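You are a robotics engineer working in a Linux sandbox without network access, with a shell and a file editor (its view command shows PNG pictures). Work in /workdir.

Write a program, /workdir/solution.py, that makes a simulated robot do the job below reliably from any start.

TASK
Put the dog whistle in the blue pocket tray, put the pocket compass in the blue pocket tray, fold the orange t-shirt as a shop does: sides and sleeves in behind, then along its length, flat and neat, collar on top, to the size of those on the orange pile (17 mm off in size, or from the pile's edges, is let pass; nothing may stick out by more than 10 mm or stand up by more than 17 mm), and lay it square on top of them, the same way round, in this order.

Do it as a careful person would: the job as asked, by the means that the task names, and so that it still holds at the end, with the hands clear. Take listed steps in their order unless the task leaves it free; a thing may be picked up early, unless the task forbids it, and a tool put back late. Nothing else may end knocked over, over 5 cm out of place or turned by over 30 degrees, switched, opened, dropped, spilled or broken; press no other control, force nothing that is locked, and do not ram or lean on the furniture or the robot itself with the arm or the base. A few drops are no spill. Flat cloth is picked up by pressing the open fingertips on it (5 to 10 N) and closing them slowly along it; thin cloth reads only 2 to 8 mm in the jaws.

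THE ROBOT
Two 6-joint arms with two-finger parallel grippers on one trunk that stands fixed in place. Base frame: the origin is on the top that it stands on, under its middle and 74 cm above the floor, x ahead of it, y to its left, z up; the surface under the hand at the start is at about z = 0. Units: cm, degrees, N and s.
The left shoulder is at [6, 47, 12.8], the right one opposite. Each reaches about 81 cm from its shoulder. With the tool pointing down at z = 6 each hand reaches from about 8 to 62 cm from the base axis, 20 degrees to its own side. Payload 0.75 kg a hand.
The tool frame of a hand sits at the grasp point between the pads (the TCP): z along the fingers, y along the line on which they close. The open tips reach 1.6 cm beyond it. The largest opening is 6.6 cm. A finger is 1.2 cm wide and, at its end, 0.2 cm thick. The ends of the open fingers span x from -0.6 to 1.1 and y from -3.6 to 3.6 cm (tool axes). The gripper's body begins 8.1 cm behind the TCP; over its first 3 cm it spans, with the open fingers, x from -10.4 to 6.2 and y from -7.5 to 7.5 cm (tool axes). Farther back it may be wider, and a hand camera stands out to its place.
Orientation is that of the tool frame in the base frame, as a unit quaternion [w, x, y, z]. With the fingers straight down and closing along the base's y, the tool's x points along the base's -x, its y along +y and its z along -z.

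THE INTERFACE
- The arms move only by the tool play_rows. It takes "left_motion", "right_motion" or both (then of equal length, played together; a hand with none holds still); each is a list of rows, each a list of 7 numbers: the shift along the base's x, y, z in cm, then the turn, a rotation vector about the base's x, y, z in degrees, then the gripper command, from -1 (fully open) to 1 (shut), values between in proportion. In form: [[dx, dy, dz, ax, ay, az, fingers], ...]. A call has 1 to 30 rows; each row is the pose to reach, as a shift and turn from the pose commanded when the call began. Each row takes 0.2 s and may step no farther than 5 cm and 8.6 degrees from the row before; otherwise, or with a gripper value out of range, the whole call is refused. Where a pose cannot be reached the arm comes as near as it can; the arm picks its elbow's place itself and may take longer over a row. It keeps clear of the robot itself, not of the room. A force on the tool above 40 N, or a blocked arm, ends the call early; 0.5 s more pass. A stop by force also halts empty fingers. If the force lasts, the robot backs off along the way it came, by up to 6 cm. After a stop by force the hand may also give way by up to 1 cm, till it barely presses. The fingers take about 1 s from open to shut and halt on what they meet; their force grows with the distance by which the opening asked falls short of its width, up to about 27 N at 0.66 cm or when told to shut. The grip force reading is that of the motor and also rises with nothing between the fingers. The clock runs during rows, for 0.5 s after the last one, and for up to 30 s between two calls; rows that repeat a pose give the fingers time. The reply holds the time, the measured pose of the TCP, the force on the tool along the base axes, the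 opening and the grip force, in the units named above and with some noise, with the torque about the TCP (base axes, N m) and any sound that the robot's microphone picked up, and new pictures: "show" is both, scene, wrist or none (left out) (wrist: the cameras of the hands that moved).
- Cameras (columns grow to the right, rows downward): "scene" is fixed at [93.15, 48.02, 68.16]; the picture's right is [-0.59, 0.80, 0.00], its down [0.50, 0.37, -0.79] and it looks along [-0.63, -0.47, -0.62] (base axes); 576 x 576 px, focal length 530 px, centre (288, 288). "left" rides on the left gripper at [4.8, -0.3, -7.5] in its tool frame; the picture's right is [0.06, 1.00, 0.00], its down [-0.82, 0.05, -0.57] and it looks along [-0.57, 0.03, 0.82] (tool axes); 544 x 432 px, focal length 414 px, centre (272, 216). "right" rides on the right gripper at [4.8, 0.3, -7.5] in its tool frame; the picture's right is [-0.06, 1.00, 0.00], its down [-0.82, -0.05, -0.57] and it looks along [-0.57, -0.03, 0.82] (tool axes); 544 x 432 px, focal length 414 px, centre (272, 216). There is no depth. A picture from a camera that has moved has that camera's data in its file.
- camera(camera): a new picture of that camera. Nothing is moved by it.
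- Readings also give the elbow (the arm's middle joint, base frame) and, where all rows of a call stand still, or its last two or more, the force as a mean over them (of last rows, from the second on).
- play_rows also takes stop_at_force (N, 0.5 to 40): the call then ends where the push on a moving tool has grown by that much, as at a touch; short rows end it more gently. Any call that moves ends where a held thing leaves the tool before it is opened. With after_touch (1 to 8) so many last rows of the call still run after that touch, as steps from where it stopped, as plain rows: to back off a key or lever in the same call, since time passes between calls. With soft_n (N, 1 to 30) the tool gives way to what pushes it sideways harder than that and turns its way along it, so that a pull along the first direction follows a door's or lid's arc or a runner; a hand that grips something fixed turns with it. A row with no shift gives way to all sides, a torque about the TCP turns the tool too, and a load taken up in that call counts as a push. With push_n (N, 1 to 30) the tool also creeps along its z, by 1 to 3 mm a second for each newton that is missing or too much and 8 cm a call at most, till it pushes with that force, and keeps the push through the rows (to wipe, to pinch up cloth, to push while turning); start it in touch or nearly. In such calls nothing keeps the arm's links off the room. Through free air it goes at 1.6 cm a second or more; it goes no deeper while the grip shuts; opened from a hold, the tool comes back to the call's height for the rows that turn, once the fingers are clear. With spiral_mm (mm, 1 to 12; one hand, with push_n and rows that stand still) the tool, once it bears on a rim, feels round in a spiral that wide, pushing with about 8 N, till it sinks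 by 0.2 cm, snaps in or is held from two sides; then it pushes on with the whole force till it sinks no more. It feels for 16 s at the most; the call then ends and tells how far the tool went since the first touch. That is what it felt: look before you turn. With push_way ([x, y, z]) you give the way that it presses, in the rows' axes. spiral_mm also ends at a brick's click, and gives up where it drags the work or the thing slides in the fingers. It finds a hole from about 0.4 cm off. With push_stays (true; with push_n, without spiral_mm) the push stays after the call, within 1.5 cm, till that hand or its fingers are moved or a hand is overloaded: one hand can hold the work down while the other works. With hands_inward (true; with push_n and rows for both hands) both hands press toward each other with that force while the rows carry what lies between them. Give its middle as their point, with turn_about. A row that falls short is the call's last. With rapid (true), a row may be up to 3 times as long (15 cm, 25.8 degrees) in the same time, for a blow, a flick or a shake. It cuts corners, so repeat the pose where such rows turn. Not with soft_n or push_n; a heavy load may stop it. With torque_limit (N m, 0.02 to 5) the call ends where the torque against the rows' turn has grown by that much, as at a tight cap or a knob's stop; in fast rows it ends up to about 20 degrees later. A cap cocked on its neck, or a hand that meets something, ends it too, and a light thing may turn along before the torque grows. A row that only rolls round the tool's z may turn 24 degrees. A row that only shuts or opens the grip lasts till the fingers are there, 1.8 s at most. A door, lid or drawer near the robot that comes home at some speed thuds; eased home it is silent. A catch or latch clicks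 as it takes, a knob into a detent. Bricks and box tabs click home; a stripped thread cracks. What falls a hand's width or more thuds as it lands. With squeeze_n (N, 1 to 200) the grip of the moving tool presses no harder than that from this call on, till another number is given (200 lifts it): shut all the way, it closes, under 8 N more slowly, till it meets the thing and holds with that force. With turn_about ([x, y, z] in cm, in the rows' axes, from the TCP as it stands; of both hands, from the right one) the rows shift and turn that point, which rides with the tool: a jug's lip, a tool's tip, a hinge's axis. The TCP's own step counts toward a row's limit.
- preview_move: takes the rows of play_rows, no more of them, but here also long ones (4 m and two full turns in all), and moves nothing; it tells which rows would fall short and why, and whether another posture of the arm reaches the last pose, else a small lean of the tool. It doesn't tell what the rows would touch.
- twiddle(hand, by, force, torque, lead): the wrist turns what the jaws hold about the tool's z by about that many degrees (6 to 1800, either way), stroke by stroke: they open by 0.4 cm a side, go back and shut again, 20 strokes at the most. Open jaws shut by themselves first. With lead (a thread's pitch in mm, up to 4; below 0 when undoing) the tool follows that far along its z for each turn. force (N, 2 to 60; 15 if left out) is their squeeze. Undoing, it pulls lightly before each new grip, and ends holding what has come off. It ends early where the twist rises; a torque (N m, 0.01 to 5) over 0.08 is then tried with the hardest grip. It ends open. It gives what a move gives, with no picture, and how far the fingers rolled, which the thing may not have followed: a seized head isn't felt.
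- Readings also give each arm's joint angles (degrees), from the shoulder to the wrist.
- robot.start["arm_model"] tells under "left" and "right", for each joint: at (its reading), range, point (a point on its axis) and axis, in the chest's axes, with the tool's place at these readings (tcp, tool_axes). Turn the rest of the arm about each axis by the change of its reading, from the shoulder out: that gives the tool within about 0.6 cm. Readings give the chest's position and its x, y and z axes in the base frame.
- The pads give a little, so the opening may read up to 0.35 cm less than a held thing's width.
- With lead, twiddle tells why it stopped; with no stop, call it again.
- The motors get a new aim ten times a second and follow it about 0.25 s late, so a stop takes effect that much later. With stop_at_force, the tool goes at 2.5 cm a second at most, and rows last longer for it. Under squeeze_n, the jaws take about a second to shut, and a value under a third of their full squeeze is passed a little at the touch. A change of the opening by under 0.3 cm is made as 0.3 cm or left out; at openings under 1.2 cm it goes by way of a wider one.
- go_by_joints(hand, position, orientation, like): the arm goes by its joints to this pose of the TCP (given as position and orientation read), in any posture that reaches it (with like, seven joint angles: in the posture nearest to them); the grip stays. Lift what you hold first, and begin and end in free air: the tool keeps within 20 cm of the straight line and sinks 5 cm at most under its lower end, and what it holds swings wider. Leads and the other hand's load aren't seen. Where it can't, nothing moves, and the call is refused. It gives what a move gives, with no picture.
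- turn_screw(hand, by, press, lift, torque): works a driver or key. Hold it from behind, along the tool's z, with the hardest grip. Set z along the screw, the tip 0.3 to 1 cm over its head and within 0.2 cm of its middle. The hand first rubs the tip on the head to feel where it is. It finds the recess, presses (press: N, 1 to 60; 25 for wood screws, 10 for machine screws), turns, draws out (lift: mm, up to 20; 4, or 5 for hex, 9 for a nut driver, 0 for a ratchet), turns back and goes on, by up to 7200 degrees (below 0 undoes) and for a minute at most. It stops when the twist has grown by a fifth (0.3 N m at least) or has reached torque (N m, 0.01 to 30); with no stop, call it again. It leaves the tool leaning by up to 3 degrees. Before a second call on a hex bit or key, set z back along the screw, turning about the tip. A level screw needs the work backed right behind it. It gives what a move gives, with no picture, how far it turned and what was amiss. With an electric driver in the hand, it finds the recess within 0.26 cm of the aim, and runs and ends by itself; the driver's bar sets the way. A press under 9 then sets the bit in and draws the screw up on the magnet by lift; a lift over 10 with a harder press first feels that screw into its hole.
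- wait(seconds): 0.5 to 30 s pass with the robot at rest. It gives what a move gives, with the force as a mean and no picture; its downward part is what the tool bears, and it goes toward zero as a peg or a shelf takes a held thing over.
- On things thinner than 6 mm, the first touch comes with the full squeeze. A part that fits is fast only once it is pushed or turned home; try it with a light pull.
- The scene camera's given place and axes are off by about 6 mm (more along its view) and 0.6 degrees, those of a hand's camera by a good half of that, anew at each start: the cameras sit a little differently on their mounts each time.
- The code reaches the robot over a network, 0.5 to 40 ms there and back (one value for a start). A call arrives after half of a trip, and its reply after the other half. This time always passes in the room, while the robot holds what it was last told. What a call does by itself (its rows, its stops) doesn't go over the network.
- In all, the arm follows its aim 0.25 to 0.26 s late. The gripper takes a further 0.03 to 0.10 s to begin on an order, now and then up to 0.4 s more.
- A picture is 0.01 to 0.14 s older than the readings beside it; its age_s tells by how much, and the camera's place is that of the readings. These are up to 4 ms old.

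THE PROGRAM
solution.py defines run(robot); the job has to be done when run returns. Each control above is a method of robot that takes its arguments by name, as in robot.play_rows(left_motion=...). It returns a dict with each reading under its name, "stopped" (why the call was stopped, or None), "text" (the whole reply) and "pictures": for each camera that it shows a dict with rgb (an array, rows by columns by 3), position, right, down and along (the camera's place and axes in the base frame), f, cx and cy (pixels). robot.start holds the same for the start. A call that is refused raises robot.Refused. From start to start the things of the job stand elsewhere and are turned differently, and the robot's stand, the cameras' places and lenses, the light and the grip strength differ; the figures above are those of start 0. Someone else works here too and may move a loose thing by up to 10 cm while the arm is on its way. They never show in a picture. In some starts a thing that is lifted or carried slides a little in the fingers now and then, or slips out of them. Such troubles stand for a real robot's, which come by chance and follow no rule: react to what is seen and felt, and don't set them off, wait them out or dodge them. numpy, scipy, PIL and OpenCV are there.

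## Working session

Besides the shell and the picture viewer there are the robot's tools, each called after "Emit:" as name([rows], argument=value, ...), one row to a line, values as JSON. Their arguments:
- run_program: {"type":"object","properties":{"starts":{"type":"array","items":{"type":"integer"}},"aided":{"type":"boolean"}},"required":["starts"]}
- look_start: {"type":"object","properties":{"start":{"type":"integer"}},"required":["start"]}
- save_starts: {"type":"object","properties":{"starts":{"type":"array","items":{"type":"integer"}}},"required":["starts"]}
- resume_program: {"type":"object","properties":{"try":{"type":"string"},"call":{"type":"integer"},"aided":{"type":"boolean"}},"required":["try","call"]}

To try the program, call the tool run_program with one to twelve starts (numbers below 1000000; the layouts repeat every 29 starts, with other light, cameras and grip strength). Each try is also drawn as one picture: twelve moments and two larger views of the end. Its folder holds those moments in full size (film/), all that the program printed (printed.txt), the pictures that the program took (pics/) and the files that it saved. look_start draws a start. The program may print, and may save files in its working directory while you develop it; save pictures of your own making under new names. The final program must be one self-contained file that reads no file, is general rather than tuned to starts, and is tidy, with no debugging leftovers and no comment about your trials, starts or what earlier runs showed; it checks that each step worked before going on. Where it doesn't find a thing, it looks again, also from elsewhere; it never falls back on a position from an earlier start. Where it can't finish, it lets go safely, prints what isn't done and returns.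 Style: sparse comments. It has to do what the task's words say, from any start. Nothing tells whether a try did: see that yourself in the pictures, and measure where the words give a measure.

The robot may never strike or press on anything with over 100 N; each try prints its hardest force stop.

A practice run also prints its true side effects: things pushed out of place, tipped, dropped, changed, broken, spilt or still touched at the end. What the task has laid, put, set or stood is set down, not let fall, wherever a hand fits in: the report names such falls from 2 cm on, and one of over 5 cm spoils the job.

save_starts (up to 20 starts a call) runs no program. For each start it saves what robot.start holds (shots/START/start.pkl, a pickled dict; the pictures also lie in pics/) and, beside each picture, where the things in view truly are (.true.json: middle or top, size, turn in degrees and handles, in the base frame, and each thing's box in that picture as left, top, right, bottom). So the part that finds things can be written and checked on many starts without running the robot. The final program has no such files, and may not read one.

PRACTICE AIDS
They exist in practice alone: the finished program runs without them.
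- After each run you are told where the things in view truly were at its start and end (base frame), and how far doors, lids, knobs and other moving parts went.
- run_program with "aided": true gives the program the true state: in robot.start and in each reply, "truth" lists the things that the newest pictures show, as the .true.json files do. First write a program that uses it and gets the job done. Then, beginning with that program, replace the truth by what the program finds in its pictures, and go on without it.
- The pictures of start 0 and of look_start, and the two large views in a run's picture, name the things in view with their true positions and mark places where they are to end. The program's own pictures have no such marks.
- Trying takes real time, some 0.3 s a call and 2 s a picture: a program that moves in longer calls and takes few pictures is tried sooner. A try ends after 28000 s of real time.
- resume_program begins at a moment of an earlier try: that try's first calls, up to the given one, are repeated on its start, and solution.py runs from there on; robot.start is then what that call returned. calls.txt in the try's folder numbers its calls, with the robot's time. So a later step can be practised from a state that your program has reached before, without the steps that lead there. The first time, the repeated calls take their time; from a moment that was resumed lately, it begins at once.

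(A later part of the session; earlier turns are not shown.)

```bash
cd /workdir/dev; cat pile.py job.py exp.py dev.py
```

```text
FOLDED_HALF = np.array([(0, -10), (3, -10.3), (5.3, -11.3), (8.9, -9.2), (8.6, 9.3), (7.3, 10.6)])
FOLDED = resampled(np.vstack([FOLDED_HALF, FOLDED_HALF[:0:-1] * (-1, 1)]))[:2]
LET_PASS = 1.7
NOWHERE = Box(vec(-99, 0), vec(1, 0), vec(0, 0))


def fitted_pile(shots, guess, z=3.4):
    sheet = Sheet(shots, NOWHERE, 99, z)
    if not len(sheet.points):
        return None
    lie = max((Lie(guess.centre + shift, heading(guess.axis)).refined(sheet, FOLDED) for shift in product((-3, 0, 3), repeat=2)),
              key=lambda lie: matched(lie, sheet, FOLDED))
    return Box(lie.top, along(lie.turn), PILE) if matched(lie, sheet, FOLDED) > 0.6 else None


def pile_in(shots, near):
    """The pile nearest to a place, pointing from the collars past the print to the fold."""
    cells = min(pieces(orange_cells(shots, 3.4), 4000), key=lambda c: norm(middle(c) - near), default=None)
    if cells is None:
        return None
    box = box_round(GRID[cells])
    ink = (shots[-1].cam.plan(shots[-1].printed(), PILE_TOP) > 0.5) & (box.outside(GRID) < -3)
    if cells.sum() * CELL ** 2 < 0.8 * box.size.prod() or ink.sum() * CELL ** 2 < 6:
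        return None
    return fitted_pile(shots, box.toward(middle(ink) - box.centre))


def find_pile(arms, shots):
    found = pieces(orange_cells([s for s in shots if s.cam.p[2] > 35], 3.4), 1500)
    found.sort(key=lambda cells: -cells.sum() / box_round(GRID[cells]).size.prod())
    for spot in (*map(middle, found[:2]), vec(28, -30), vec(28, -48), vec(12, -28), vec(44, -30)):
        if pile := pile_in([survey(arms, "right", spot, 50)], spot):
            return pile
    raise Unfinished("the pile of folded shirts is not to be seen")


def see_pile(arms, guess):
    """The pile's place, from a look straight down on it."""
    shots = []
    for distance in (44, 54, 64):
        shots.append(survey(arms, "right", guess.centre, distance))
        if pile := fitted_pile(shots, guess) or pile_in(shots[-1:], guess.centre):
            return pile
    return find_pile(arms, shots)


def clearances(places, others):
    """The room between the pile and the robot's feet or the other things, for places given as rows of x, y and heading."""
    turn = np.radians(places[:, 2])
    axes = np.array([(np.cos(turn), np.sin(turn)), (-np.sin(turn), np.cos(turn))])
    posts = np.vstack([(0, 0, 5), (*SHOULDER["right"][:2], 10.5), *(np.c_[box.ring(), np.zeros(40)] for box in others)])
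    beyond = np.abs(np.einsum("ijn,pnj->pni", axes, posts[:, None, :2] - places[:, :2])) - PILE / 2
    to_posts = np.linalg.norm(beyond.clip(0), axis=-1) + beyond.max(-1).clip(None, 0) - posts[:, 2:]
    corners = places[:, :2] + np.einsum("ci,ijn->cnj", PILE / 2 * list(product((1, -1), repeat=2)), axes)
    return np.vstack([to_posts, *(box.outside(corners) for box in others)]).min(0)


def place_of(box):
    return vec(*box.centre, heading(box.axis))


def passed(stops):
    return np.vstack([np.linspace(a, b, 9)[1:] for a, b in zip(stops, stops[1:])])


def route(start, goal, others, turning):
    """Places for the pile to pass on its way, so that it keeps clear of the other things."""
    def stops(changes):
        return direct + np.vstack([np.zeros(3), changes.reshape(3, 3) * (1, 1, turning), np.zeros(3)])

    def cost(changes):
        bends = np.diff(changes.reshape(3, 3), axis=0, prepend=0, append=0)
        return 0.03 * (bends ** 2).sum() + (np.maximum(0, 2.2 - clearances(passed(stops(changes)), others)) ** 2).sum()

    way = place_of(goal) - place_of(start)
    direct = place_of(start) + np.outer(np.linspace(0, 1, 5), (*way[:2], wrap(way[2])))
    return stops(optimize.minimize(cost, np.zeros(9), method="BFGS", options={"eps": 0.05, "maxiter": 40}).x)


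def slide_pile(arms, pile, goal, others, loaded=False):
    """Presses the open fingertips on the pile and steers it over the table; with a loose shirt on it, gently and without turning."""
    top, press, turning = (PILE_TOP + 1.4, 6, 0) if loaded else (PILE_TOP, 11, 3)
    stops = route(pile, goal, others, turning)

    def poses_for(roll, lean):
        return [posed(vec(x, y, top), yaw + roll, lean * along(yaw + roll), OPEN) for x, y, yaw in stops]

    def cost(choice):
        return abs(choice[0]) / 30 + abs(choice[1]) + 5 * max(0, *(strain("right", q) for q in poses_for(*choice)))

    legs = [{"right": q} for q in poses_for(*min(product((0, 90, -90), range(-24, 49, 4)), key=cost))]
    come_down(arms, legs[0])
    arms.move({"right": legs[0]["right"].up(0.1)}, {**legs[0], "rows": 4}, *({**leg, "pace": 1.8} for leg in legs[1:]), legs[-1],
              push_n=press, push_way=[0, 0, -1])
    arms.go(raised(arms, ["right"], 18))


def bring_pile(arms, pile, goal, others):
    """Slides the pile till it stands at the goal; gives its place."""
    for _ in range(3):
        if norm(pile.centre - goal.centre) < 1.5 and abs(wrap(heading(pile.axis) - heading(goal.axis))) < 6:
            break
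        slide_pile(arms, pile, goal, others)
        pile = see_pile(arms, goal)
    return pile


def lay_on_pile(arms, sheet, packet, pile, thickness):
    """Lifts the packet by its fold and draws it onto the pile with its other face up."""
    grips = end_grips(sheet, packet, 2.2, 3.6, press=8, thickness=thickness)
    held = {h: packet.local(g.held()) for h, g in grips.items()}
    ahead, aside = np.mean(list(held.values()), 0)
    span, hang = abs(held["left"][1] - held["right"][1]) + 1.0, packet.size[0] / 2 + ahead + 0.5
    start = at(packet.point(ahead, aside), 0.3)
    rise = [start + at(-0.9 * (1 - np.cos(a)) * hang * packet.axis, np.sin(a) * hang) for a in np.radians((20, 45, 75))]
    lay = sweep(at(pile.point(8.4, 0.3), PILE_TOP + 1.6), pile.axis, hang + 1.5, hang + 2, TAUT)
    turn = wrap(heading(pile.axis) - heading(-packet.axis))
    middles = [*rise, at(0.5 * (rise[-1] + lay[0]), lay[0][2] + 1), *lay]
    acrosses = [rotated(left_of(-packet.axis), turn * min(1, i / 4)) for i in range(len(middles))]
    turn_over(arms, grips, -packet.axis, abreast(middles, acrosses, span), turn, 5, 45, 3.0, 2.5)


def top_view(arms, pile):
    """The cloth on and round the pile, and whether the print shows on top."""
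    arms.go(raised(arms, HANDS, 18), parked("left"), strict=False)
    shot = survey(arms, "right", pile.point(4, 0), 56)
    cells = [c for c in pieces(orange_cells([shot], PILE_TOP + 1), 200) if pile.outside(GRID[c]).min() < 8]
    ink = (shot.cam.plan(shot.printed(), PILE_TOP + 2) > 0.5) & (pile.outside(GRID) < -3)
    return GRID[sum(cells, np.zeros(GRID.shape[:2], bool))], ink.sum() * CELL ** 2 > 6


def misfit(arms, pile):
    """By how much the cloth is larger than the pile or reaches beyond it; without limit if the print doesn't show."""
    points, printed = top_view(arms, pile)
    return max(pile.outside(points).max(), *(np.ptp(pile.local(points), axis=0) - PILE)) if printed and len(points) else np.inf


def pat_down(arms, pile):
    """Presses the open fingertips on the shirt along its sides and its fold."""
    legs, yaws = [], [arms.aim["right"].yaw + wrap(heading(pile.axis) + turn - arms.aim["right"].yaw, 180) for turn in (90, 0)]
    for spot in ((-2, 6.5), (5.5, 6.5), (1, 1.5), (5.5, -6.5), (-2, -6.5)):
        poses = [posed(at(pile.point(*spot), PILE_TOP + 1), yaw, lean * along(yaw), OPEN) for yaw in yaws for lean in sorted(range(-30, 49, 6), key=abs)]
        if pose := next((q for q in poses if max(strain("right", q), strain("right", q.up(5))) <= 0), None):
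            legs += [{"right": q, "rows": rows} for q, rows in ((pose.up(4.5), 2), (pose.up(4.5), 1), (pose, 2), (pose, 2), (pose.up(4.5), 1), (pose.up(4.5), 1))]
    if legs:
        arms.go(raised(arms, ["right"], 18), {"right": above("right", legs[0]["right"], 5)}, {"right": legs[0]["right"], "pace": 3})
        arms.settle(["right"], 0.4)
        arms.move(*legs[1:], strict=False)


def take_off(arms, site):
    """Moves the shirt from on or beside the pile to the left of the table."""
    for _ in range(3):
        sheet = Sheet([survey(arms, "left", site.pile.point(8, 6), 64)], site.pile, site.front)
        grips = loose_ends(arms, sheet) if sheet.area > 50 else []
        try:
            take(arms, {"left": (*grips, Grip(site.pile.point(9, 3), -site.pile.axis, 4.0, z=PILE_TOP))[0]})
            arms.move(raised(arms, ["left"], 48))
            check_hold(arms, ["left"])
            return give_up_hold(arms, (32, 36))
        except Mishap:
            give_up_hold(arms, (32, 36))


def loading_place(site, packet):
    """A place for the pile before the packet, turned toward that as little as the lay and the way back allow."""
    def box_for(turn):
        return Box(packet.point(packet.size[0] / 2 + 2.6 + PILE / 2 @ np.abs(along(askew - turn)), 0), rotated(site.pile.axis, turn), PILE)

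    def cost(turn):
        back = route(box_for(turn), replace(box_for(turn), centre=site.pile.centre), [site.tray], 0)
        return abs(turn) / 12 + 3 * max(0, 1.0 - clearances(passed(back[:-1]), [site.tray]).min())

    askew = wrap(heading(-packet.axis) - heading(site.pile.axis))
    return box_for(min({np.clip(askew - np.clip(askew, -most, most), -19, 19) for most in (6, 0)}, key=cost))


def fit_on_pile(arms, site, sheet, packet):
    """Lays the packet on the pile that stands before it; gives the misfit."""
    for thickness in (0.42, 0.42, 0.05, 0.05):
        try:
            lay_on_pile(arms, sheet, packet, site.pile, thickness)
            return misfit(arms, site.pile)
        except Mishap:
            give_up_hold(arms, (32, 30))
        sheet = look_over(arms, site, packet.centre, 46, 1.5)
        if not (packet := as_packet(sheet, site)):
            break
    return np.inf


def take_home(arms, site, pile):
    """Slides the pile back with the shirt on it."""
    for _ in range(3):
        shifts = np.array(list(product(np.linspace(-2, 2, 9), repeat=2)))
        room_left = clearances(np.c_[site.pile.centre + shifts, np.full(len(shifts), heading(pile.axis))], [site.tray])
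        goal = replace(pile, centre=site.pile.centre + shifts[np.argmin(0.3 * np.linalg.norm(shifts, axis=1) + np.maximum(0, 1.2 - room_left))])
        slide_pile(arms, pile, replace(goal, centre=goal.centre + unit(goal.centre - pile.centre)), [site.tray], True)
        points = top_view(arms, goal)[0]
        pile = replace(goal, centre=points.mean(0)) if len(points) else see_pile(arms, goal)
        if norm(pile.centre - site.pile.centre) < 3.5:
            return pile
    raise Unfinished("the pile could not be put back in its place")


def stack_shirt(arms, site, sheet, packet):
    """Brings the pile up to the packet, lays that on top and slides the pile back. Gives the misfit, or None to begin anew."""
    arms.go(parked("left"))
    site = replace(site, pile=see_pile(arms, site.pile))
    near = replace(site, pile=bring_pile(arms, site.pile, loading_place(site, packet), [site.tray, packet]))
    del arms.obstacles["pile"]
    off = fit_on_pile(arms, near, sheet, packet)
    if off < (LET_PASS if arms.clock() < PATIENCE - 400 else 4):
        pat_down(arms, take_home(arms, site, near.pile))
        return off
    take_off(arms, near)
    bring_pile(arms, see_pile(arms, near.pile), site.pile, [site.tray])
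    arms.obstacles["pile"] = site.pile, PILE_TOP
    return None


def do_job(arms, todo):
    shots = first_look(arms)
    table, pile = Table(shots), find_pile(arms, shots)
    guesses = {kind: agreed(shots, kind, table) for kind in ("tray", "whistle", "compass")}
    guesses = {kind: None if cells is None else middle(cells) for kind, cells in guesses.items()}
    tray = see_tray(arms, guesses["tray"], table)[1]
    for kind, end in (("whistle", -1), ("compass", 1)):
        tray = stow(arms, kind, end, guesses[kind], tray, table, pile)
        todo.pop(0)
    site = Site(pile, tray, table.edge)
    arms.obstacles = {"pile": (pile, PILE_TOP), "tray": (tray, TRAY_TOP)}
    heap = Sheet([shot for shot in shots if shot.cam.p[2] > 35], pile, site.front)
    centre = middle(heap.cells) if heap.area > 50 else vec(32, 25)
    while (off := stack_shirt(arms, site, *fold_shirt(arms, site, look_over(arms, site, centre, 46)))) is None:
        centre = vec(32, 32)
    if off >= LET_PASS:
        raise Unfinished(f"the t-shirt lies on the pile, but {10 * off:.0f} mm off its edges")
    todo.pop(0)


def run(robot):
    arms = Arms(robot)
    todo = ["putting the whistle in the tray", "putting the compass in the tray", "folding the t-shirt and laying it square on the pile"]
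    try:
        do_job(arms, todo)
    except (Unfinished, Mishap) as trouble:
        print(f"Stopped: {trouble}.")
    try:
        give_up_hold(arms)
    except Mishap as trouble:
        print(f"The hands could not be parked: {trouble}.")
    if todo:
        print(f"Not done: {'; '.join(todo)}.")


PATIENCE = 560


def stereo(A, name, centre):
    tag(name)
    A.go(raised(A, HANDS, 16), parked('left'))
    for dy in (-8, 8):
        A.go({'right': view_pose('right', centre + (0, dy), 53, A.aim['right'])}, strict=False); A.look('right')
    log('* stereo', name)
    true_shirt(A, None)


def tuck(arms, pile, stations, gap, reach):
    for n, ahead in enumerate(stations):
        def poses(aside, z):
            out = {}
            for h, side in zip(HANDS, (1, -1)):
                yaw = heading(pile.axis) - 90 * side
                out[h] = tipped(h, at(pile.point(ahead, side * aside), z), yaw, -6 * side * left_of(pile.axis), gap)
            return roomy(out)
        if n == 0:
            come_down(arms, poses(13, PILE_TOP - 1))
        arms.move(poses(13, PILE_TOP - 1))
        arms.settle(HANDS, 0.4)
        arms.move({**poses(reach, PILE_TOP - 1), 'pace': 1.3}, poses(reach, PILE_TOP - 1))
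        log('   tuck', *(pile.local(tips_of(arms.read(h))[:2]) for h in HANDS))
        arms.move(poses(13, PILE_TOP - 1))
    arms.go(raised(arms, HANDS, 18))


_misfit, _pat = misfit, pat_down


def misfit(A, pile):
    r = _misfit(A, pile)
    stereo(A, 'piled', pile.centre)
    if START % 2:
        try:
            tuck(A, pile, (-5, -2), OPEN, 9.6)
        except Mishap as e:
            log('* tuck failed', e)
        stereo(A, 'tucked', pile.centre)
    return r


def pat_down(A, pile):
    true_shirt(A, None)
    _pat(A, pile)
    stereo(A, 'back', pile.centre)


import os, time, pickle, re, traceback
LOG = open("log.txt", "w") if os.path.exists("printed.txt") else None
START = int(re.findall(r"start(\d+)", os.getcwd())[-1]) if "start" in os.getcwd() else -1
T0 = time.time()
np.set_printoptions(precision=1, suppress=True, legacy='1.25')
_move, _settle, _look = Arms.move, Arms.settle, Arms.look
NSHOT, TAG, ARMS = [0], [""], []


def log(*a):
    print(*a, file=LOG, flush=True)


def tag(t):
    TAG[0] = t


def state(A, hands, what):
    L = A.last
    log(f" t={L['clock']} r={time.time()-T0:.0f} {what} " + " | ".join(
        f"{h[0]} p={A.read(h).p} e={A.read(h).p - A.aim[h].p} tr={A.trim[h]} F={vec(*L[h + '_force']).round()} w={A.gap(h)}" for h in hands))
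    if L["stopped"]: log("   STOP", L["stopped"][:200])
    for l in L["text"].split("\n"):
        if "out of reach" in l or "sound" in l: log("   ", l[:220])


def move(self, *legs, **options):
    try:
        _move(self, *legs, **options)
    finally:
        state(self, [h for h in HANDS if any(h in l for l in legs)], "push" if "push_n" in options else "move")


def settle(self, hands, *a, **k):
    t = self.last["clock"]
    _settle(self, hands, *a, **k)
    if self.last["clock"] != t: state(self, hands, "settle")


class Spy:
    def __init__(self, robot):
        self._r = robot

    def __getattr__(self, k):
        return getattr(self._r, k)

    def camera(self, camera):
        self.reply = self._r.camera(camera=camera)
        return self.reply


def look(self, name):
    shot = _look(self, name)
    r = {**self.last, **self.robot.reply}
    self.truth = r.get("truth")
    pickle.dump(dict(cam=name, state={k: v for k, v in r.items() if k not in ("pictures", "arm_model", "truth")}, pic=r["pictures"][name],
                     truth=self.truth, tag=TAG[0], errors=self.cal.errors), open(f"shot{NSHOT[0]:03d}.pkl", "wb"))
    pickle.dump({k: getattr(self, k) for k in ("way", "trim", "sent")} | dict(errors=self.cal.errors, aim={h: vars(q) for h, q in self.aim.items()}), open(f"arms{NSHOT[0]:03d}.pkl", "wb"))
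    log(f"   shot {NSHOT[0]} {name} {TAG[0]} t={r['clock']}")
    NSHOT[0] += 1
    return shot


Arms.move, Arms.settle, Arms.look = move, settle, look


def brief(v):
    if isinstance(v, Sheet): return f"Sheet(area {v.area:.0f} ink {len(v.ink)/16:.0f})"
    if isinstance(v, Box): return f"Box({v.centre} {heading(v.axis):.0f} {v.size})"
    if isinstance(v, Lie): return f"Lie({v.top} {v.turn:.0f})"
    if isinstance(v, Grip): return f"Grip({v.edge})"
    if isinstance(v, Site): return ""
    if isinstance(v, (tuple, list)): return "(" + " ".join(map(brief, v[:4])) + ")"
    if isinstance(v, dict): return "{" + " ".join(map(brief, v.values())) + "}"
    if isinstance(v, np.ndarray): return str(v) if v.size < 5 else ""
    if isinstance(v, float): return f"{v:.1f}"
    return str(v) if isinstance(v, (str, int, bool, type(None))) else ""


COUNT = {}


def traced(name, label=None, after=None):
    f = globals()[name]

    def g(*a, **k):
        if label:
            COUNT[label] = COUNT.get(label, 0) + 1
            tag(f"{label}{COUNT[label]}")
        t = ARMS[0].last["clock"] if ARMS else 0
        try:
            r = f(*a, **k)
        except (Mishap, Unfinished) as e:
            log(f"* t={t} {name}", *filter(None, map(brief, a)), "FAILED", e)
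            raise
        log(f"* t={t} {name}", *filter(None, map(brief, a)), "->", brief(r))
        if after: after(r, *a)
        return r
    globals()[name] = g


def true_shirt(A, cam="scene"):
    if cam: A.look(cam)
    for t in A.truth or []:
        if t["name"] == "orange t-shirt": log("   shirt", {k: t.get(k) for k in ("centre", "size", "yaw", "own_corners", "neck", "lies_open", "top_z")})
        if t["name"].startswith("folded"): log("   pile", t["centre"], t["yaw"])


def after_look(sheet, A, *a):
    lie = best_lie(sheet)
    log("*    lie", brief(lie), "match %.2f" % matched(lie, sheet), "hem %.2f" % matched(lie, sheet, part(vec(0, 43), 20)), brief(box_round(GRID[sheet.cells])))
    if A.truth: true_shirt(A, None)


for name, label in dict(first_look="cal", find_pile="findpile", stow="stow", shake_out="shake", lay_by_cuffs="cuffs", lay_by_hem="hem", fetch="fetch",
                        fold_right="right", fold_left="left", fold_length="length", bring_pile="bring", lay_on_pile="lay", take_off="off").items():
    traced(name, label)
for name in "see_tray pick_up set_down bring_nearer in_tray as_spread as_half as_strip as_packet right_edge see_pile slide_pile misfit take_home pat_down give_up_hold".split():
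    traced(name)
traced("look_over", None, after_look)
_run, _init = run, Arms.__init__


def init(self, robot):
    _init(self, robot)
    ARMS[:] = [self]


Arms.__init__ = init


def run(robot):
    try:
        _run(Spy(robot))
    except Exception:
        log(traceback.format_exc())
        print("EXC", traceback.format_exc().splitlines()[-1][:100])
```

```bash
cd /workdir/dev; cat see.py things.py
```

```text
def pieces(mask, least=1):
    labels, count = ndimage.label(mask)
    sizes = np.bincount(labels.ravel(), minlength=count + 1)
    return [labels == i for i in np.argsort(-sizes) if i and sizes[i] >= least]


def filled(mask):
    hull = np.zeros(mask.shape, np.uint8)
    cv2.fillConvexPoly(hull, cv2.convexHull(cv2.findNonZero(mask.astype(np.uint8))), 1)
    return hull > 0


def footprint(shot, mask, height):
    """The table cells under an upright thing of this height with this silhouette."""
    return (shot.cam.plan(mask, 0.1 * height) > 0.5) & (shot.cam.plan(mask, 0.9 * height) > 0.5)


@dataclass(frozen=True)
class Box:
    centre: np.ndarray
    axis: np.ndarray
    size: np.ndarray

    def local(self, points):
        return (points - self.centre) @ np.array([self.axis, left_of(self.axis)]).T

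    def point(self, ahead, aside):
        return self.centre + ahead * self.axis + aside * left_of(self.axis)

    def outside(self, points):
        return (np.abs(self.local(points)) - self.size / 2).max(-1)

    def ring(self):
        corners = [self.point(*(self.size / 2 * s)) for s in ((1, 1), (1, -1), (-1, -1), (-1, 1))]
        return np.vstack([np.linspace(a, b, 10, endpoint=False) for a, b in zip(corners, np.roll(corners, -1, 0))])

    def toward(self, way):
        return replace(self, axis=self.axis * np.sign(self.axis @ way))


def box_round(points):
    centre, size, turn = cv2.minAreaRect(np.float32(points))
    return Box(vec(*centre), along(turn + 90 * (size[1] > size[0])), vec(max(size), min(size)))


def sightings(shot, kind):
    """Footprints of all that is wholly in view and looks like a thing of this kind."""
    if kind == "whistle":
        mask, height, areas = shot.dark() & (np.abs(shot.tint).max(-1) < 0.3), 1.8, (2.5, 13)
    elif kind == "compass":
        mask, height, areas = grown(grown(shot.brass() | ((shot.grey > 0.2) & grown(shot.brass(), 12)), 2), -2), 1.8, (11, 27)
    else:
        mask, height, areas = grown(grown(shot.blue(), 4), -4), 2.8, (110, 210)
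    hidden, cloth, found = shot.hidden(), grown(shot.orange(), 4), []
    for piece in pieces(mask, 25)[:12]:
        if (piece & hidden).sum() > 0.012 * piece.sum() or (kind != "tray" and (piece & cloth).sum() > 0.2 * piece.sum()):
            continue
        cells = footprint(shot, piece if kind == "whistle" else filled(piece), height)
        if areas[0] < cells.sum() * CELL ** 2 < areas[1] and box_round(GRID[cells]).size[0] < 2.2 * areas[1] ** 0.5:
            found.append(cells)
    return found


def middle(cells):
    return GRID[cells].mean(0)


def agreed(shots, kind, table):
    """The sighting that most others agree with."""
    found = [c for s in shots for c in sightings(s, kind) if table.holds(middle(c))]
    if not found:
        return None
    spots = np.array([middle(c) for c in found])
    return found[int(np.argmax([np.exp(-np.linalg.norm(spots - p, axis=1) / 2).sum() for p in spots]))]


class Table:
    def __init__(self, shots):
        bare = sum(s.cam.plan(grown(s.bare(), 3)) for s in shots)
        other = sum(s.cam.plan(~(grown(s.bare(), 6) | s.hidden() | s.orange() | s.blue())) for s in shots)
        score = np.cumsum((bare - other)[:, np.abs(GRID[0, :, 1]) < 45].sum(1))
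        self.edge = GRID[int(score.argmax()), 0, 0]

    def holds(self, p):
        return -6 < p[0] < self.edge and abs(p[1]) < 70 and norm(p) > 7


def orange_cells(shots, z):
    seen = sum(s.cam.plan(~s.hidden(), z) for s in shots)
    return sum(s.cam.plan(s.cloth() & ~s.hidden(), z) for s in shots) > 0.6 * np.maximum(seen, 1)


PARKED = {"left": vec(24, 42, 32), "right": vec(24, -40, 32)}
CARRY = 3.9
TRAY_TOP = 2.8


def other(hand):
    return HANDS[hand == "left"]


def parked(*hands):
    return {h: facing(h, PARKED[h]) for h in hands}


def above(hand, pose, height):
    return eased(hand, pose.up(height))


def raised(arms, hands, z):
    return {h: above(h, arms.aim[h], max(0, z - arms.aim[h].p[2])) for h in hands}


def survey(arms, hand, target, distance=60):
    arms.go(raised(arms, [hand], 16), {hand: view_pose(hand, target, distance, arms.aim[hand])}, strict=False)
    return arms.look(hand)


def first_look(arms):
    """Pictures from many postures, for the calibration and for finding the things."""
    shots = [Shot(name, arms.robot.start) for name in arms.robot.start["pictures"]]
    rng = np.random.default_rng(0)
    stations = [((22, 17, 20), 70), ((42, 17, 22), -100), ((30, 16, 24), -10)]
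    for attempt in range(3):
        for (x, y, z), roll in stations:
            spots = {h: vec(x, y * side, z) for h, side in zip(HANDS, (1, -1))}
            arms.go({h: facing(h, p, bearing(h, p) + roll * np.sign(p[1])) for h, p in spots.items()})
            shots += [arms.look(h) for h in HANDS]
        if attempt == 0:
            arms.go({h: view_pose(h, vec(30, 30 * side), 58, arms.aim[h]) for h, side in zip(HANDS, (1, -1))})
            shots += [arms.look(name) for name in (*HANDS, "scene")]
            for h in HANDS:
                shots.append(survey(arms, h, vec(34, 0), 56))
                arms.go(parked(h))
        arms.calibrate(shots)
        if max(arms.cal.tip_doubt(h) for h in HANDS) < 0.35:
            break
        stations = [(rng.uniform((18, 15, 18), (42, 20, 30)), rng.uniform(-100, 100)) for _ in range(3)]
    return shots


def search(arms, kind, table):
    for spot in ((36, -8), (36, -34), (46, -20), (24, 10), (46, 12), (46, -46), (16, -12)):
        cells = agreed([survey(arms, "right", vec(*spot), 52)], kind, table)
        if cells is not None:
            return cells
    raise Unfinished(f"the {kind} is not to be seen")


def close_look(arms, kind, guess, table):
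    """Looks at the thing from near by, and searches for it if it has gone."""
    for _ in range(3):
        if guess is None:
            guess = middle(search(arms, kind, table))
        for distance in (42, 52) if kind == "tray" else (27, 38):
            shot = survey(arms, "right", guess, distance)
            found = [c for c in sightings(shot, kind) if table.holds(middle(c))]
            if found:
                return shot, min(found, key=lambda c: norm(middle(c) - guess))
        guess = None
    raise Unfinished(f"the {kind} is not to be seen from near by")


def square_lean(hand, p, yaw, gap):
    """The pose with the least lean that keeps both fingertips at one height."""
    poses = [Pose(p, yaw, lean * along(yaw), gap) for lean in sorted(range(-28, 49, 2), key=abs)]
    return min(poses, key=lambda q: max(0, strain(hand, q)))


def clutter(shot, cells):
    """The places of whatever else lies round a thing."""
    busy = shot.cam.plan((shot.dark() | shot.brass() | shot.blue() | shot.orange()) & ~shot.hidden(), 1.0) > 0.5
    return np.vstack([GRID[busy & ~grown(cells, 5)], vec(-99, 0)])


def grasp_for(hand, shot, cells):
    depth = blur(ndimage.distance_transform_edt(cells), 1)
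    centre = GRID[depth > depth.max() - 0.5].mean(0)
    own, others = GRID[cells] - centre, clutter(shot, cells) - centre
    best = (np.inf, None)
    for roll in range(-90, 91, 10):
        yaw = bearing(hand, centre) + roll
        across = left_of(along(yaw))
        span = (own @ across)[np.abs(own @ along(yaw)) < 1.1]
        gap = min(OPEN, np.ptp(span) + 2.4)
        pose = square_lean(hand, at(centre, 1.9), yaw, gap)
        crowd = ((np.abs(others @ along(yaw)) < 1.6) & (np.abs(others @ across) < gap / 2 + 1.2)).sum()
        cost = np.ptp(span) + 0.1 * crowd + max(0, strain(hand, pose)) + 0.03 * norm(pose.lean) + 0.003 * abs(roll)
        best = min(best, (cost, pose), key=lambda b: b[0])
    return best[1]


def check_thing(arms, hand):
    if arms.gap(hand) < 0.25:
        raise Mishap("the hand is empty")


def pick_up(arms, hand, pose):
    arms.go(raised(arms, [hand], 14), {hand: above(hand, pose, 7)}, {hand: pose.up(2.6), "pace": 3})
    arms.settle([hand], 0.25, (1, 1, 0))
    arms.move({hand: pose, "rows": 2})
    arms.settle([hand], 0.3)
    shut = pose.but(gap=0)
    arms.move({hand: shut}, {hand: shut.up(CARRY), "rows": 2})
    check_thing(arms, hand)


def set_down(arms, hand, pose, length, pile, tray):
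    """Carries the thing low round the pile, clear of the tray's rim even if it hangs by `length`, and lowers it to the pose."""
    start = arms.aim[hand]
    end = pose.to(pose.p, start.p[2])

    def cost(via):
        line = np.vstack([np.linspace(start.p, via.p, 12), np.linspace(via.p, end.p, 12)])[:, :2]
        return (norm(via.p - start.p) + norm(end.p - via.p) + 0.1 * norm(via.p - (start.p + end.p) / 2)
                + 2 * np.maximum(0, 6 - pile.outside(line)).sum() + 5 * max(0, strain(hand, via)))

    via = min((eased(hand, end.to((start.p + end.p) / 2 + at(shift, 0))) for shift in product(range(-12, 13, 3), repeat=2)), key=cost)
    for a, b, axes in ((start, via, (0, 0, 1)), (via, end, (1, 1, 0))):
        steps = [a.blend(b, t) for t in np.linspace(0, 1, 2 + int(apart(a, b) / 3.5))[1:]]
        heights = np.interp([tray.outside(q.p[:2]) for q in steps], (8, 12), (TRAY_TOP + 1.5 + length, start.p[2]))
        arms.move(*({hand: eased(hand, q.to(q.p, z))} for q, z in zip(steps, heights)))
        arms.settle([hand], 0.3, axes)
        check_thing(arms, hand)
    arms.move({hand: pose, "rows": 4})
    arms.settle([hand], 0.4)
    loose = pose.but(gap=min(OPEN, arms.gap(hand) + 1.2))
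    arms.move({hand: loose, "rows": 2}, {hand: above(hand, loose, 9)})


def place_in_tray(grasp, cells, width, tray, end):
    """The pose that has the held thing, and room for the fingers, at one end of the tray."""
    best = (np.inf, None)
    for turn in range(-170, 171, 10):
        spin = turned((0, 0, turn))[:2, :2]
        lean = spin @ grasp.lean * min(1, 24 / (norm(grasp.lean) + 1e-6))
        fingers = np.outer((-1, 1), left_of(along(grasp.yaw))) * (width / 2 + 1.5)
        local = tray.local(np.vstack([GRID[cells] - grasp.p[:2], fingers]) @ spin.T + tray.centre)
        low, high = local.min(0), local.max(0)
        spot = tray.point(*(vec(end * tray.size[0] * 0.21, 0) - (low + high) / 2))
        pose = Pose(at(spot, grasp.p[2] + 0.5), grasp.yaw + turn, lean, 0)
        cost = (high - low)[0] + 2 * max(0, (high - low)[1] - tray.size[1] + 2) + max(0, strain("right", pose))
        best = min(best, (cost + 0.02 * abs(wrap(pose.yaw - bearing("right", spot))), pose), key=lambda b: b[0])
    return best[1]


def overhang(grasp, cells):
    return np.linalg.norm(GRID[cells] - grasp.p[:2], axis=1).max()


def bring_nearer(arms, shot, cells, pile, tray):
    """The left hand moves a thing that the right one can't reach; gives its new place."""
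    grasp, others = grasp_for("left", shot, cells), clutter(shot, cells)
    poses = [grasp.but(p=at(spot, grasp.p[2]), gap=0) for spot in product(range(24, 50, 3), range(-9, 13, 3))]
    pose = min(poses, key=lambda q: max(0, strain("left", q)) + max(0, norm(q.p - SHOULDER["right"]) - 60) + 0.1 * norm(q.p - grasp.p)
               + 3 * max(0, 7 - np.linalg.norm(others - q.p[:2], axis=1).min()))
    arms.go(parked("right"))
    pick_up(arms, "left", grasp)
    set_down(arms, "left", pose, overhang(grasp, cells), pile, tray)
    arms.go(parked("left"))
    return pose.p[:2]


def in_tray(shot, kind, tray):
    plain = np.abs(shot.tint).max(-1) < 0.25
    rim = plain & (shot.grey < -0.45) if kind == "whistle" else shot.brass()
    body = rim if kind == "whistle" else rim | (plain & (shot.grey > -0.1))
    beyond = tray.outside(GRID)
    inside = (shot.cam.plan(grown(body, -1), 1.5) > 0.5) & (beyond < 0)
    joined = ndimage.binary_propagation(inside, mask=inside | (shot.cam.plan(rim, 2.5) > 0.5))
    return inside.sum() * CELL ** 2 > (1.2 if kind == "whistle" else 7) and (joined & (beyond > 0.6)).sum() * CELL ** 2 < 0.6


def see_tray(arms, guess, table):
    shot, cells = close_look(arms, "tray", guess, table)
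    return shot, box_round(GRID[cells]).toward(vec(0.2, 1))


def open_hands(arms):
    """Lowers a thing that is still held, lets go and lifts both hands."""
    for h in HANDS:
        pose = arms.aim[h]
        if pose.gap == 0 and arms.gap(h) > 0.25 and pose.p[2] < 10:
            arms.move({h: pose.to(pose.p, 2.2), "rows": 3}, strict=False, stop_at_force=20)
        arms.move({h: arms.aim[h].but(gap=min(OPEN, max(pose.gap, arms.gap(h) + 1.2))), "rows": 2})
        arms.go(raised(arms, [h], 16))
    arms.go(parked("left"))


def stow(arms, kind, end, guess, tray, table, pile):
    """Puts a thing at one end of the tray; gives the tray as it was last seen."""
    for _ in range(7):
        try:
            shot, cells = close_look(arms, kind, guess, table)
            guess, grasp = middle(cells), grasp_for("right", shot, cells)
            if strain("right", grasp) > max(0, strain("left", grasp_for("left", shot, cells))):
                guess = bring_nearer(arms, shot, cells, pile, tray)
                continue
            pick_up(arms, "right", grasp)
            set_down(arms, "right", place_in_tray(grasp, cells, arms.gap("right"), tray, end), overhang(grasp, cells), pile, tray)
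        except Mishap:
            guess = arms.aim["right"].p[:2] if arms.aim["right"].p[2] < 12 else guess
            open_hands(arms)
        shot, tray = see_tray(arms, tray.centre, table)
        if in_tray(shot, kind, tray):
            return tray
    raise Unfinished(f"the {kind} could not be put in the tray")
```

```bash
cd /workdir/dev; cat shirt.py cloth.py
```

```text
# Half the flat shirt as (across, down from the collar's tips), from the neck round to the middle of the hem.
HALF = np.array([(0, 1.3), (3, 1.0), (5.4, 0), (14, 4.9), (25.2, 12.5), (19.5, 20.4), (16, 19.1), (15.75, 43), (0, 43)])
CUFF, HEM = HALF[4], HALF[7]
PILE = vec(22.9, 18.9)
PILE_TOP = 4.2


def resampled(polygon, step=0.5):
    """Evenly spaced points on a closed line, with their outward normals and the corner each lies past."""
    ring = np.vstack([polygon, polygon[:1]])
    run = np.r_[0, np.cumsum(np.linalg.norm(np.diff(ring, axis=0), axis=1))]
    at_run = np.arange(0, run[-1], step)
    points = np.stack([np.interp(at_run, run, ring[:, k]) for k in range(2)], 1)
    way = np.roll(points, -2, 0) - np.roll(points, 2, 0)
    way *= np.sign(cv2.contourArea(np.float32(points), True)) / (np.linalg.norm(way, axis=1, keepdims=True) + 1e-9)
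    return points, way[:, ::-1] * (1, -1), np.searchsorted(run, at_run, "right") - 1


WHOLE = resampled(np.vstack([HALF, HALF[-2:0:-1] * (-1, 1)]))[:2]


def silhouette(shot, box, height):
    """The pixels that an upright box covers, with a margin."""
    ring = replace(box, size=box.size + 1.6).ring()
    mask = np.zeros(shot.grey.shape, np.uint8)
    if box.size.all():
        pixels = np.vstack([shot.cam.pixel(ring, z) for z in (0, height)])
        cv2.fillConvexPoly(mask, cv2.convexHull(np.int32(np.clip(pixels, -5000, 5000))), 1)
    return mask > 0


class Sheet:
    """The loose shirt as it lies: its cells, and the points and normals of its outline where that is in view."""

    def __init__(self, shots, pile, front, z=0.4):
        points, normals = [np.zeros((0, 2))], [np.zeros((0, 2))]
        votes = seen = ink = 0
        for shot in shots:
            cloth, hidden = shot.cloth(), shot.hidden() | silhouette(shot, pile, PILE_TOP)
            votes, seen = votes + shot.cam.plan(cloth & ~hidden, z), seen + shot.cam.plan(~hidden, z)
            ink = np.maximum(ink, shot.cam.plan(shot.printed() & grown(cloth, -4) & ~hidden, z))
            for ring in cv2.findContours(cloth.astype(np.uint8), cv2.RETR_EXTERNAL, cv2.CHAIN_APPROX_NONE)[0]:
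                if len(ring) > 40:
                    ring = ring[:, 0]
                    p, n, source = resampled(shot.cam.ground(ndimage.gaussian_filter1d(ring.astype(float), 1.5, 0, mode="wrap"), z))
                    keep = ~grown(hidden, 3)[ring[source, 1], ring[source, 0]] & (np.abs(p) < (front - 0.5, 70)).all(1)
                    points.append(p[keep])
                    normals.append(n[keep])
        self.points, self.normals, self.ink, self.front = np.vstack(points), np.vstack(normals), GRID[ink > 0.5], front
        found = pieces((votes > 0.55 * np.maximum(seen, 1)) & (GRID[..., 0] < front + 2), 300)
        self.cells = sum((cells for cells in found if cells.sum() > 0.15 * found[0].sum()), np.zeros(GRID.shape[:2], bool))
        unseen = (seen < 0.5) & (GRID[..., 0] < front) & (pile.outside(GRID) > 2)
        self.gaps = np.vstack([GRID[grown(self.cells, 3) & unseen], vec(-99, 0)])
        self.area = self.cells.sum() * CELL ** 2

    def outline(self, scale):
        """Points round the cloth, with the arms that reach `scale` cm along the outline from each and its normals."""
        ring = max(cv2.findContours(self.cells.T.astype(np.uint8), cv2.RETR_EXTERNAL, cv2.CHAIN_APPROX_NONE)[0], key=len)
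        points, normals, _ = resampled(CORNER + CELL * ndimage.gaussian_filter1d(ring[:, 0].astype(float), 1.5, 0, mode="wrap"))
        return points, [np.roll(points, k * int(2 * scale), 0) - points for k in (1, -1)], normals

    def corners(self):
        """The outline's corners, each as its tip, the way into the cloth and its angle."""
        points, (a, b), normals = self.outline(3.5)
        opening = np.degrees(np.arccos(np.clip((a * b).sum(1) / (np.linalg.norm(a, axis=1) * np.linalg.norm(b, axis=1) + 1e-9), -1, 1)))
        opening[((a + b) * normals).sum(1) > 0] = 180
        sharp = np.flatnonzero((opening == ndimage.minimum_filter1d(opening, 11, mode="wrap")) & (opening < 130))
        return [(points[k], unit(a[k] + b[k]), opening[k]) for k in sharp if np.linalg.norm(self.gaps - points[k], axis=1).min() > 1.5]

    def corner(self, near, inward, within):
        """The corner that best fits a place and a way into the cloth, if there is one."""
        fitting = [c for c in self.corners() if norm(c[0] - near) < within and c[1] @ inward > 0.3]
        return min(fitting, key=lambda c: norm(c[0] - near) / within + c[2] / 120 - c[1] @ inward, default=None)

    def lobes(self):
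        """What sticks out between two notches of the outline, the narrowest first: its tip and the way into it."""
        points, (a, b), normals = self.outline(2)
        hollow = ((a + b) * normals).sum(1)
        notches = np.flatnonzero((hollow == ndimage.maximum_filter1d(hollow, 9, mode="wrap")) & (hollow > 0.85))
        found = []
        for first, last in zip(notches, np.roll(notches, -1)):
            arc = np.roll(points, -first, 0)[:(last - first - 1) % len(points) + 2]
            height = np.abs((arc - arc[0]) @ left_of(unit(arc[-1] - arc[0])))
            if height.max() > 1.5:
                tip = arc[height.argmax()]
                found.append((len(arc), tip, unit((arc[0] + arc[-1]) / 2 - tip)))
        return [f[1:] for f in sorted(found, key=lambda f: f[0])]


@dataclass(frozen=True)
class Lie:
    """Where the flat pattern lies: the middle between the collar's tips, and the heading down the shirt."""
    top: np.ndarray
    turn: float

    def axes(self):
        return np.array([along(self.turn - 90), along(self.turn)])

    def place(self, uv):
        return self.top + np.asarray(uv) @ self.axes()

    def local(self, points):
        return (points - self.top) @ self.axes().T

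    def paired(self, sheet, within, pattern=WHOLE):
        tree = cKDTree(np.c_[self.local(sheet.points), 1.5 * within * sheet.normals @ self.axes().T])
        distance, index = tree.query(np.c_[pattern[0], 1.5 * within * pattern[1]])
        return distance < within + 0.2, index

    def refined(self, sheet, pattern=WHOLE):
        lie = self
        for within in (2.5, 2.0, 1.5, 1.0, 1.0, 0.7):
            hit, index = lie.paired(sheet, within, pattern)
            arm, normal = pattern[0][hit] @ lie.axes(), pattern[1][hit] @ lie.axes()
            slope = np.c_[normal, np.radians(arm[:, 0] * normal[:, 1] - arm[:, 1] * normal[:, 0])]
            off = ((sheet.points[index[hit]] - lie.top - arm) * normal).sum(1)
            step = np.linalg.solve(slope.T @ slope + 0.5 * np.eye(3), slope.T @ off)
            lie = Lie(lie.top + step[:2], lie.turn + step[2])
        return lie


def best_lie(sheet, pattern=WHOLE):
    """The place of the pattern that explains most of the outline."""
    guesses = []
    for turn in range(0, 360, 5):
        axes = Lie(vec(0, 0), turn).axes()
        i, j = np.nonzero(sheet.normals[::2] @ (pattern[1][::2] @ axes).T > 0.96)
        votes = blur(np.histogram2d(*(sheet.points[::2][i] - pattern[0][::2][j] @ axes).T, 160, [(-50, 110), (-60, 100)])[0], 0.8)
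        guesses.append((votes.max(), turn, np.unravel_index(votes.argmax(), votes.shape) + vec(-49.5, -59.5)))
    lies = [Lie(top, turn).refined(sheet, pattern) for _, turn, top in sorted(guesses, key=lambda g: -g[0])[:14]]
    return max(lies, key=lambda lie: matched(lie, sheet, pattern))


def part(near, radius):
    keep = np.linalg.norm(WHOLE[0] - near, axis=1) < radius
    return WHOLE[0][keep], WHOLE[1][keep]


def matched(lie, sheet, pattern=WHOLE, within=0.8, least=0.6):
    """The share of the pattern's outline, as far as it is on the table, that is found in the pictures."""
    on_table = lie.place(pattern[0])[:, 0] < sheet.front - 1
    return float((lie.paired(sheet, within, pattern)[0] & on_table).sum() / max(on_table.sum(), least * len(on_table)))


TIPS = 1.6


@dataclass(frozen=True)
class Grip:
    """A pinch at the cloth's edge: one fingertip stands `depth` inside the edge, the other on the table."""
    edge: np.ndarray
    inward: np.ndarray
    depth: float = 2.8
    skew: float = 60.0
    z: float = 0.0
    press: float = 6.0
    thickness: float = 0.05

    def held(self):
        return self.edge + self.depth * self.inward

    def closing(self, pose):
        """The way along which the fingers close, pointing into the cloth."""
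        way = left_of(along(pose.yaw))
        return way * np.sign(way @ self.inward)

    def askew(self, pose, way):
        return wrap(heading(self.closing(pose)) - heading(way), 180)


def tips_of(pose):
    return pose.p + TIPS * pose.axes()[:, 2]


def posed(tips, yaw, lean, gap=0.0):
    pose = Pose(tips, yaw, vec(*lean), gap)
    return pose.to(tips - TIPS * pose.axes()[:, 2])


def clear_of_each_other(choices):
    """From each hand's (cost, pose, shift) the cheapest poses that leave room between the arms, or None."""
    ranked = [sorted(found, key=lambda f: f[0])[:50] for found in choices.values()]
    for choice in sorted(product(*ranked), key=lambda c: sum(f[0] for f in c)):
        poses = {h: f[1] for h, f in zip(choices, choice)}
        if len(poses) == 1 or (room(poses) > 2 and room({h: q.to(q.p + shift) for h, (_, q, shift) in zip(choices, choice)}) > 1.5
                               and room({h: above(h, q, 9) for h, q in poses.items()}) > 2):
            return poses
    return None


def in_the_way(pose, obstacles):
    """How much nearer than it should the hand comes to things on the table, given as boxes with their heights."""
    fingers = [(x, side * (pose.gap / 2 + out), z) for side in (1, -1) for x, out, z in ((0, 0.3, 1.6), (-1, 1.6, -2), (1, 1.6, -2), (0, 3, -5))]
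    points = pose.p + np.vstack([fingers, BODY]) @ pose.axes().T
    return max((np.minimum(height + 1 - points[:, 2], 0.7 - box.outside(points[:, :2])).max() for box, height in obstacles), default=0)


def effort(arms, hand, pose, shift):
    """Zero where the hand can easily go from the pose by `shift`."""
    for q in (pose, pose.to(pose.p + shift)):
        if strain(hand, q) > 2:
            return np.inf
    return max(0, *(max(strain(hand, q), 3 * in_the_way(q, arms.obstacles.values())) for q in (pose, pose.to(pose.p + shift))))


def pinch_choices(arms, hand, grip, then, flip):
    b, gap = bearing(hand, grip.edge), grip.depth + 1.0
    for skew, half_turn in product(np.arange(-grip.skew, grip.skew + 1, 10), (90, 270)):
        closing = along(heading(grip.inward) + skew)
        yaw = b + wrap(heading(closing) + half_turn - b)
        askew = 0 if flip is None else wrap(heading(closing) - heading(flip), 180)
        awkward = (skew / (25 if flip is None else 50)) ** 2 + (askew / 35) ** 2 + 0.004 * abs(yaw - b)
        awkward += 0.2 * max(0, abs(yaw - b) - 135, abs(yaw + then - 2 * askew - b) - 135)
        for lean in range(-30, 49, 6) if abs(askew) < 62 or grip.skew < 20 else ():
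            pose = posed(at(grip.held() - gap / 2 * closing, grip.z + 0.01 * abs(lean)), yaw, lean * along(yaw), gap)
            cost = effort(arms, hand, pose, at(gap / 2 * closing, 0))
            if cost <= 2:
                yield cost + awkward + (lean / 25) ** 2, pose, at(gap / 2 * closing, 0)


def pinch_poses(arms, grips, then=0.0, flip=None, goals=None):
    """Poses with both fingertips on the table, from which the cloth can be turned by `then` and flipped along `flip`."""
    swings = {h: wrap(bearing(h, goals[h]) - bearing(h, g.edge)) if goals else 0 for h, g in grips.items()}
    return clear_of_each_other({h: list(pinch_choices(arms, h, g, then - swings[h], flip)) for h, g in grips.items()})


def come_down(arms, poses):
    idle = [h for h in HANDS if h not in poses and arms.aim[h].gap > 0]
    arms.go(raised(arms, [*poses, *idle], 14), parked(*idle, *(h for h in poses if len(poses) > 1 and arms.aim[h].p[2] > 33)) or {},
            {h: above(h, q, 9) for h, q in poses.items()}, {**{h: q.up(2.8) for h, q in poses.items()}, "pace": 3.5})
    arms.settle(poses, 0.35, (1, 1, 0))


def pinch(arms, grips, poses):
    """Presses the open fingertips down and closes the outer one up to the one that stands on the cloth."""
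    if poses is None:
        raise OutOfReach("the cloth is out of reach")
    come_down(arms, poses)
    press = max(grip.press for grip in grips.values())
    shut = {h: q.to(q.p + at(0.4 * q.gap * grips[h].closing(q), 0)).but(gap=0) for h, q in poses.items()}
    arms.move({h: q.up(0.1) for h, q in poses.items()}, {**poses, "rows": int(press) - 3},
              {h: poses[h].blend(q, 0.3).but(gap=0) for h, q in shut.items()}, {**shut, "rows": 2}, shut, push_n=press, push_way=[0, 0, -1])
    if any(arms.gap(h) < grip.thickness for h, grip in grips.items()):
        raise Mishap("a hand has too little cloth in it")


def check_hold(arms, hands):
    if min(arms.gap(h) for h in hands) < 0.05:
        raise Mishap("a hand has no cloth in it")


def tipped(hand, tips, yaw, lean=(0.0, 0.0), gap=0.0):
    """The pose that has the fingertips at a point; the hand leans as far as it must to keep clear and to reach."""
    pose = posed(tips, yaw, lean, gap)
    for k, post in enumerate((vec(0, 0), SHOULDER[hand][:2])):
        for _ in range(16):
            if cramp(hand, pose)[k] > 0:
                pose = posed(tips, yaw, pose.lean + 3 * unit(post - tips[:2]), gap)
    return posed(tips, yaw, eased(hand, pose).lean, gap)


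def guided(arms, tracks, turns=None, leans=None, lead=0):
    """Legs that take the fingertips along their tracks; past the first `lead` points the hands turn and take on the leans."""
    def pose(hand, tips, t):
        now = arms.aim[hand]
        return tipped(hand, tips, now.yaw + t * (turns or {}).get(hand, 0), (1 - t) * now.lean + t * (leans or {}).get(hand, vec(0, 0)))
    count = len(next(iter(tracks.values())))
    return [roomy({h: pose(h, track[i], max(0, i + 1 - lead) / (count - lead)) for h, track in tracks.items()}) for i in range(count)]


def roomy(poses):
    """Leans two hands away from each other about their fingertips till there is room between them."""
    for _ in range(12):
        if len(poses) < 2 or room(poses) > 2:
            break
        poses = {h: posed(tips_of(q), q.yaw, q.lean + 3 * unit((poses[other(h)].p - q.p)[:2]), q.gap) for h, q in poses.items()}
    return poses


def abreast(middles, across, span):
    """Tracks for both hands, `span` apart on either side of a middle track."""
    across = np.broadcast_to(across, (len(middles), 2))
    return {h: [p + at(side * span / 2 * a, 0) for p, a in zip(middles, across)] for h, side in zip(HANDS, (1, -1))}


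def release_choices(arms, hand, tips, yaw, inward, most):
    for tilt, side in product(range(most, -31, -10), range(-48, 49, 6)):
        pose = posed(tips, yaw, tilt * inward + side * left_of(inward))
        cost = effort(arms, hand, pose, at(-2 * inward, 0.5))
        if cost <= 2:
            yield cost + (most - tilt) / 12 + (side / 25) ** 2, pose, at(-2 * inward, 0.5)


def release_poses(arms, ends, yaws, inwards, most=35):
    """Poses that point the fingers toward the cloth as far as can be, so that what they hold falls flat."""
    return clear_of_each_other({h: list(release_choices(arms, h, ends[h], yaws[h], inwards[h], most)) for h in ends})


def let_go(arms, ways, stroke=2.5, gap=1.8):
    """Opens each hand a little while it strokes on along its way, and lifts it."""
    def leg(on, up):
        return {h: tipped(h, tips_of(arms.aim[h]) + at(on * way, up), arms.aim[h].yaw, arms.aim[h].lean, gap) for h, way in ways.items()}
    arms.move(leg(0, 0), {**leg(stroke, 0.6), "rows": 2}, leg(stroke, 9), strict=False)


def hoist(arms, middle, across, span, leans=None, twists=None):
    """Lifts the cloth between the hands till it hangs below `middle`, with the line between them along `across`."""
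    left, right = (tips_of(arms.aim[h]) for h in HANDS)
    start, turn = (left + right) / 2, wrap(heading(across) - heading(left - right))
    steps = np.linspace(0, 1, 6)[1:]
    middles = [at(start + t * (middle - start), start[2] + t ** 0.7 * (middle - start)[2]) for t in steps]
    widths = [(1 - t) * norm(left - right) / span + t for t in steps]
    tracks = abreast(middles, [w * along(heading(left - right) + t * turn) for t, w in zip(steps, widths)], span)
    arms.move(*guided(arms, tracks, {h: turn + (twists or {}).get(h, 0) for h in HANDS}, leans), pace=4.4)
    check_hold(arms, HANDS)


ARC = ((1, 1), (0.83, 0.9), (0.64, 0.75), (0.42, 0.55), (0.22, 0.35), (0.08, 0.16), (0, 0))
TAUT = ((1, 1), (1, 0.78), (0.8, 0.62), (0.55, 0.42), (0.3, 0.25), (0.1, 0.1), (0, 0))


def sweep(end, way, height, travel, shape=ARC):
    """Points of a track that comes down to `end` from `height` above it and `travel` before it."""
    return [end + at(-back * travel * way, up * height) for back, up in shape]


def give_up_hold(arms, spot=(28, 16)):
    """Lowers whatever cloth is held to a free spot and lets it go."""
    held = [h for h in HANDS if arms.aim[h].gap == 0 and arms.gap(h) > 0.05 and arms.aim[h].p[2] > 6]
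    for h in HANDS:
        if h not in held:
            gap = max(4, arms.aim[h].gap)
            arms.move({h: arms.aim[h].but(gap=gap), "rows": 2}, {h: raised(arms, [h], 14)[h].but(gap=gap)}, strict=False)
            arms.go(parked(h), strict=False)
    if held:
        tips = {h: tips_of(arms.aim[h]) for h in held}
        shift = spot - np.mean(list(tips.values()), 0)[:2]
        arms.move(*guided(arms, {h: [at(p[:2] + shift, z) for z in (p[2], 2.5)] for h, p in tips.items()}), strict=False)
        let_go(arms, {h: vec(0, 0) for h in held})
```

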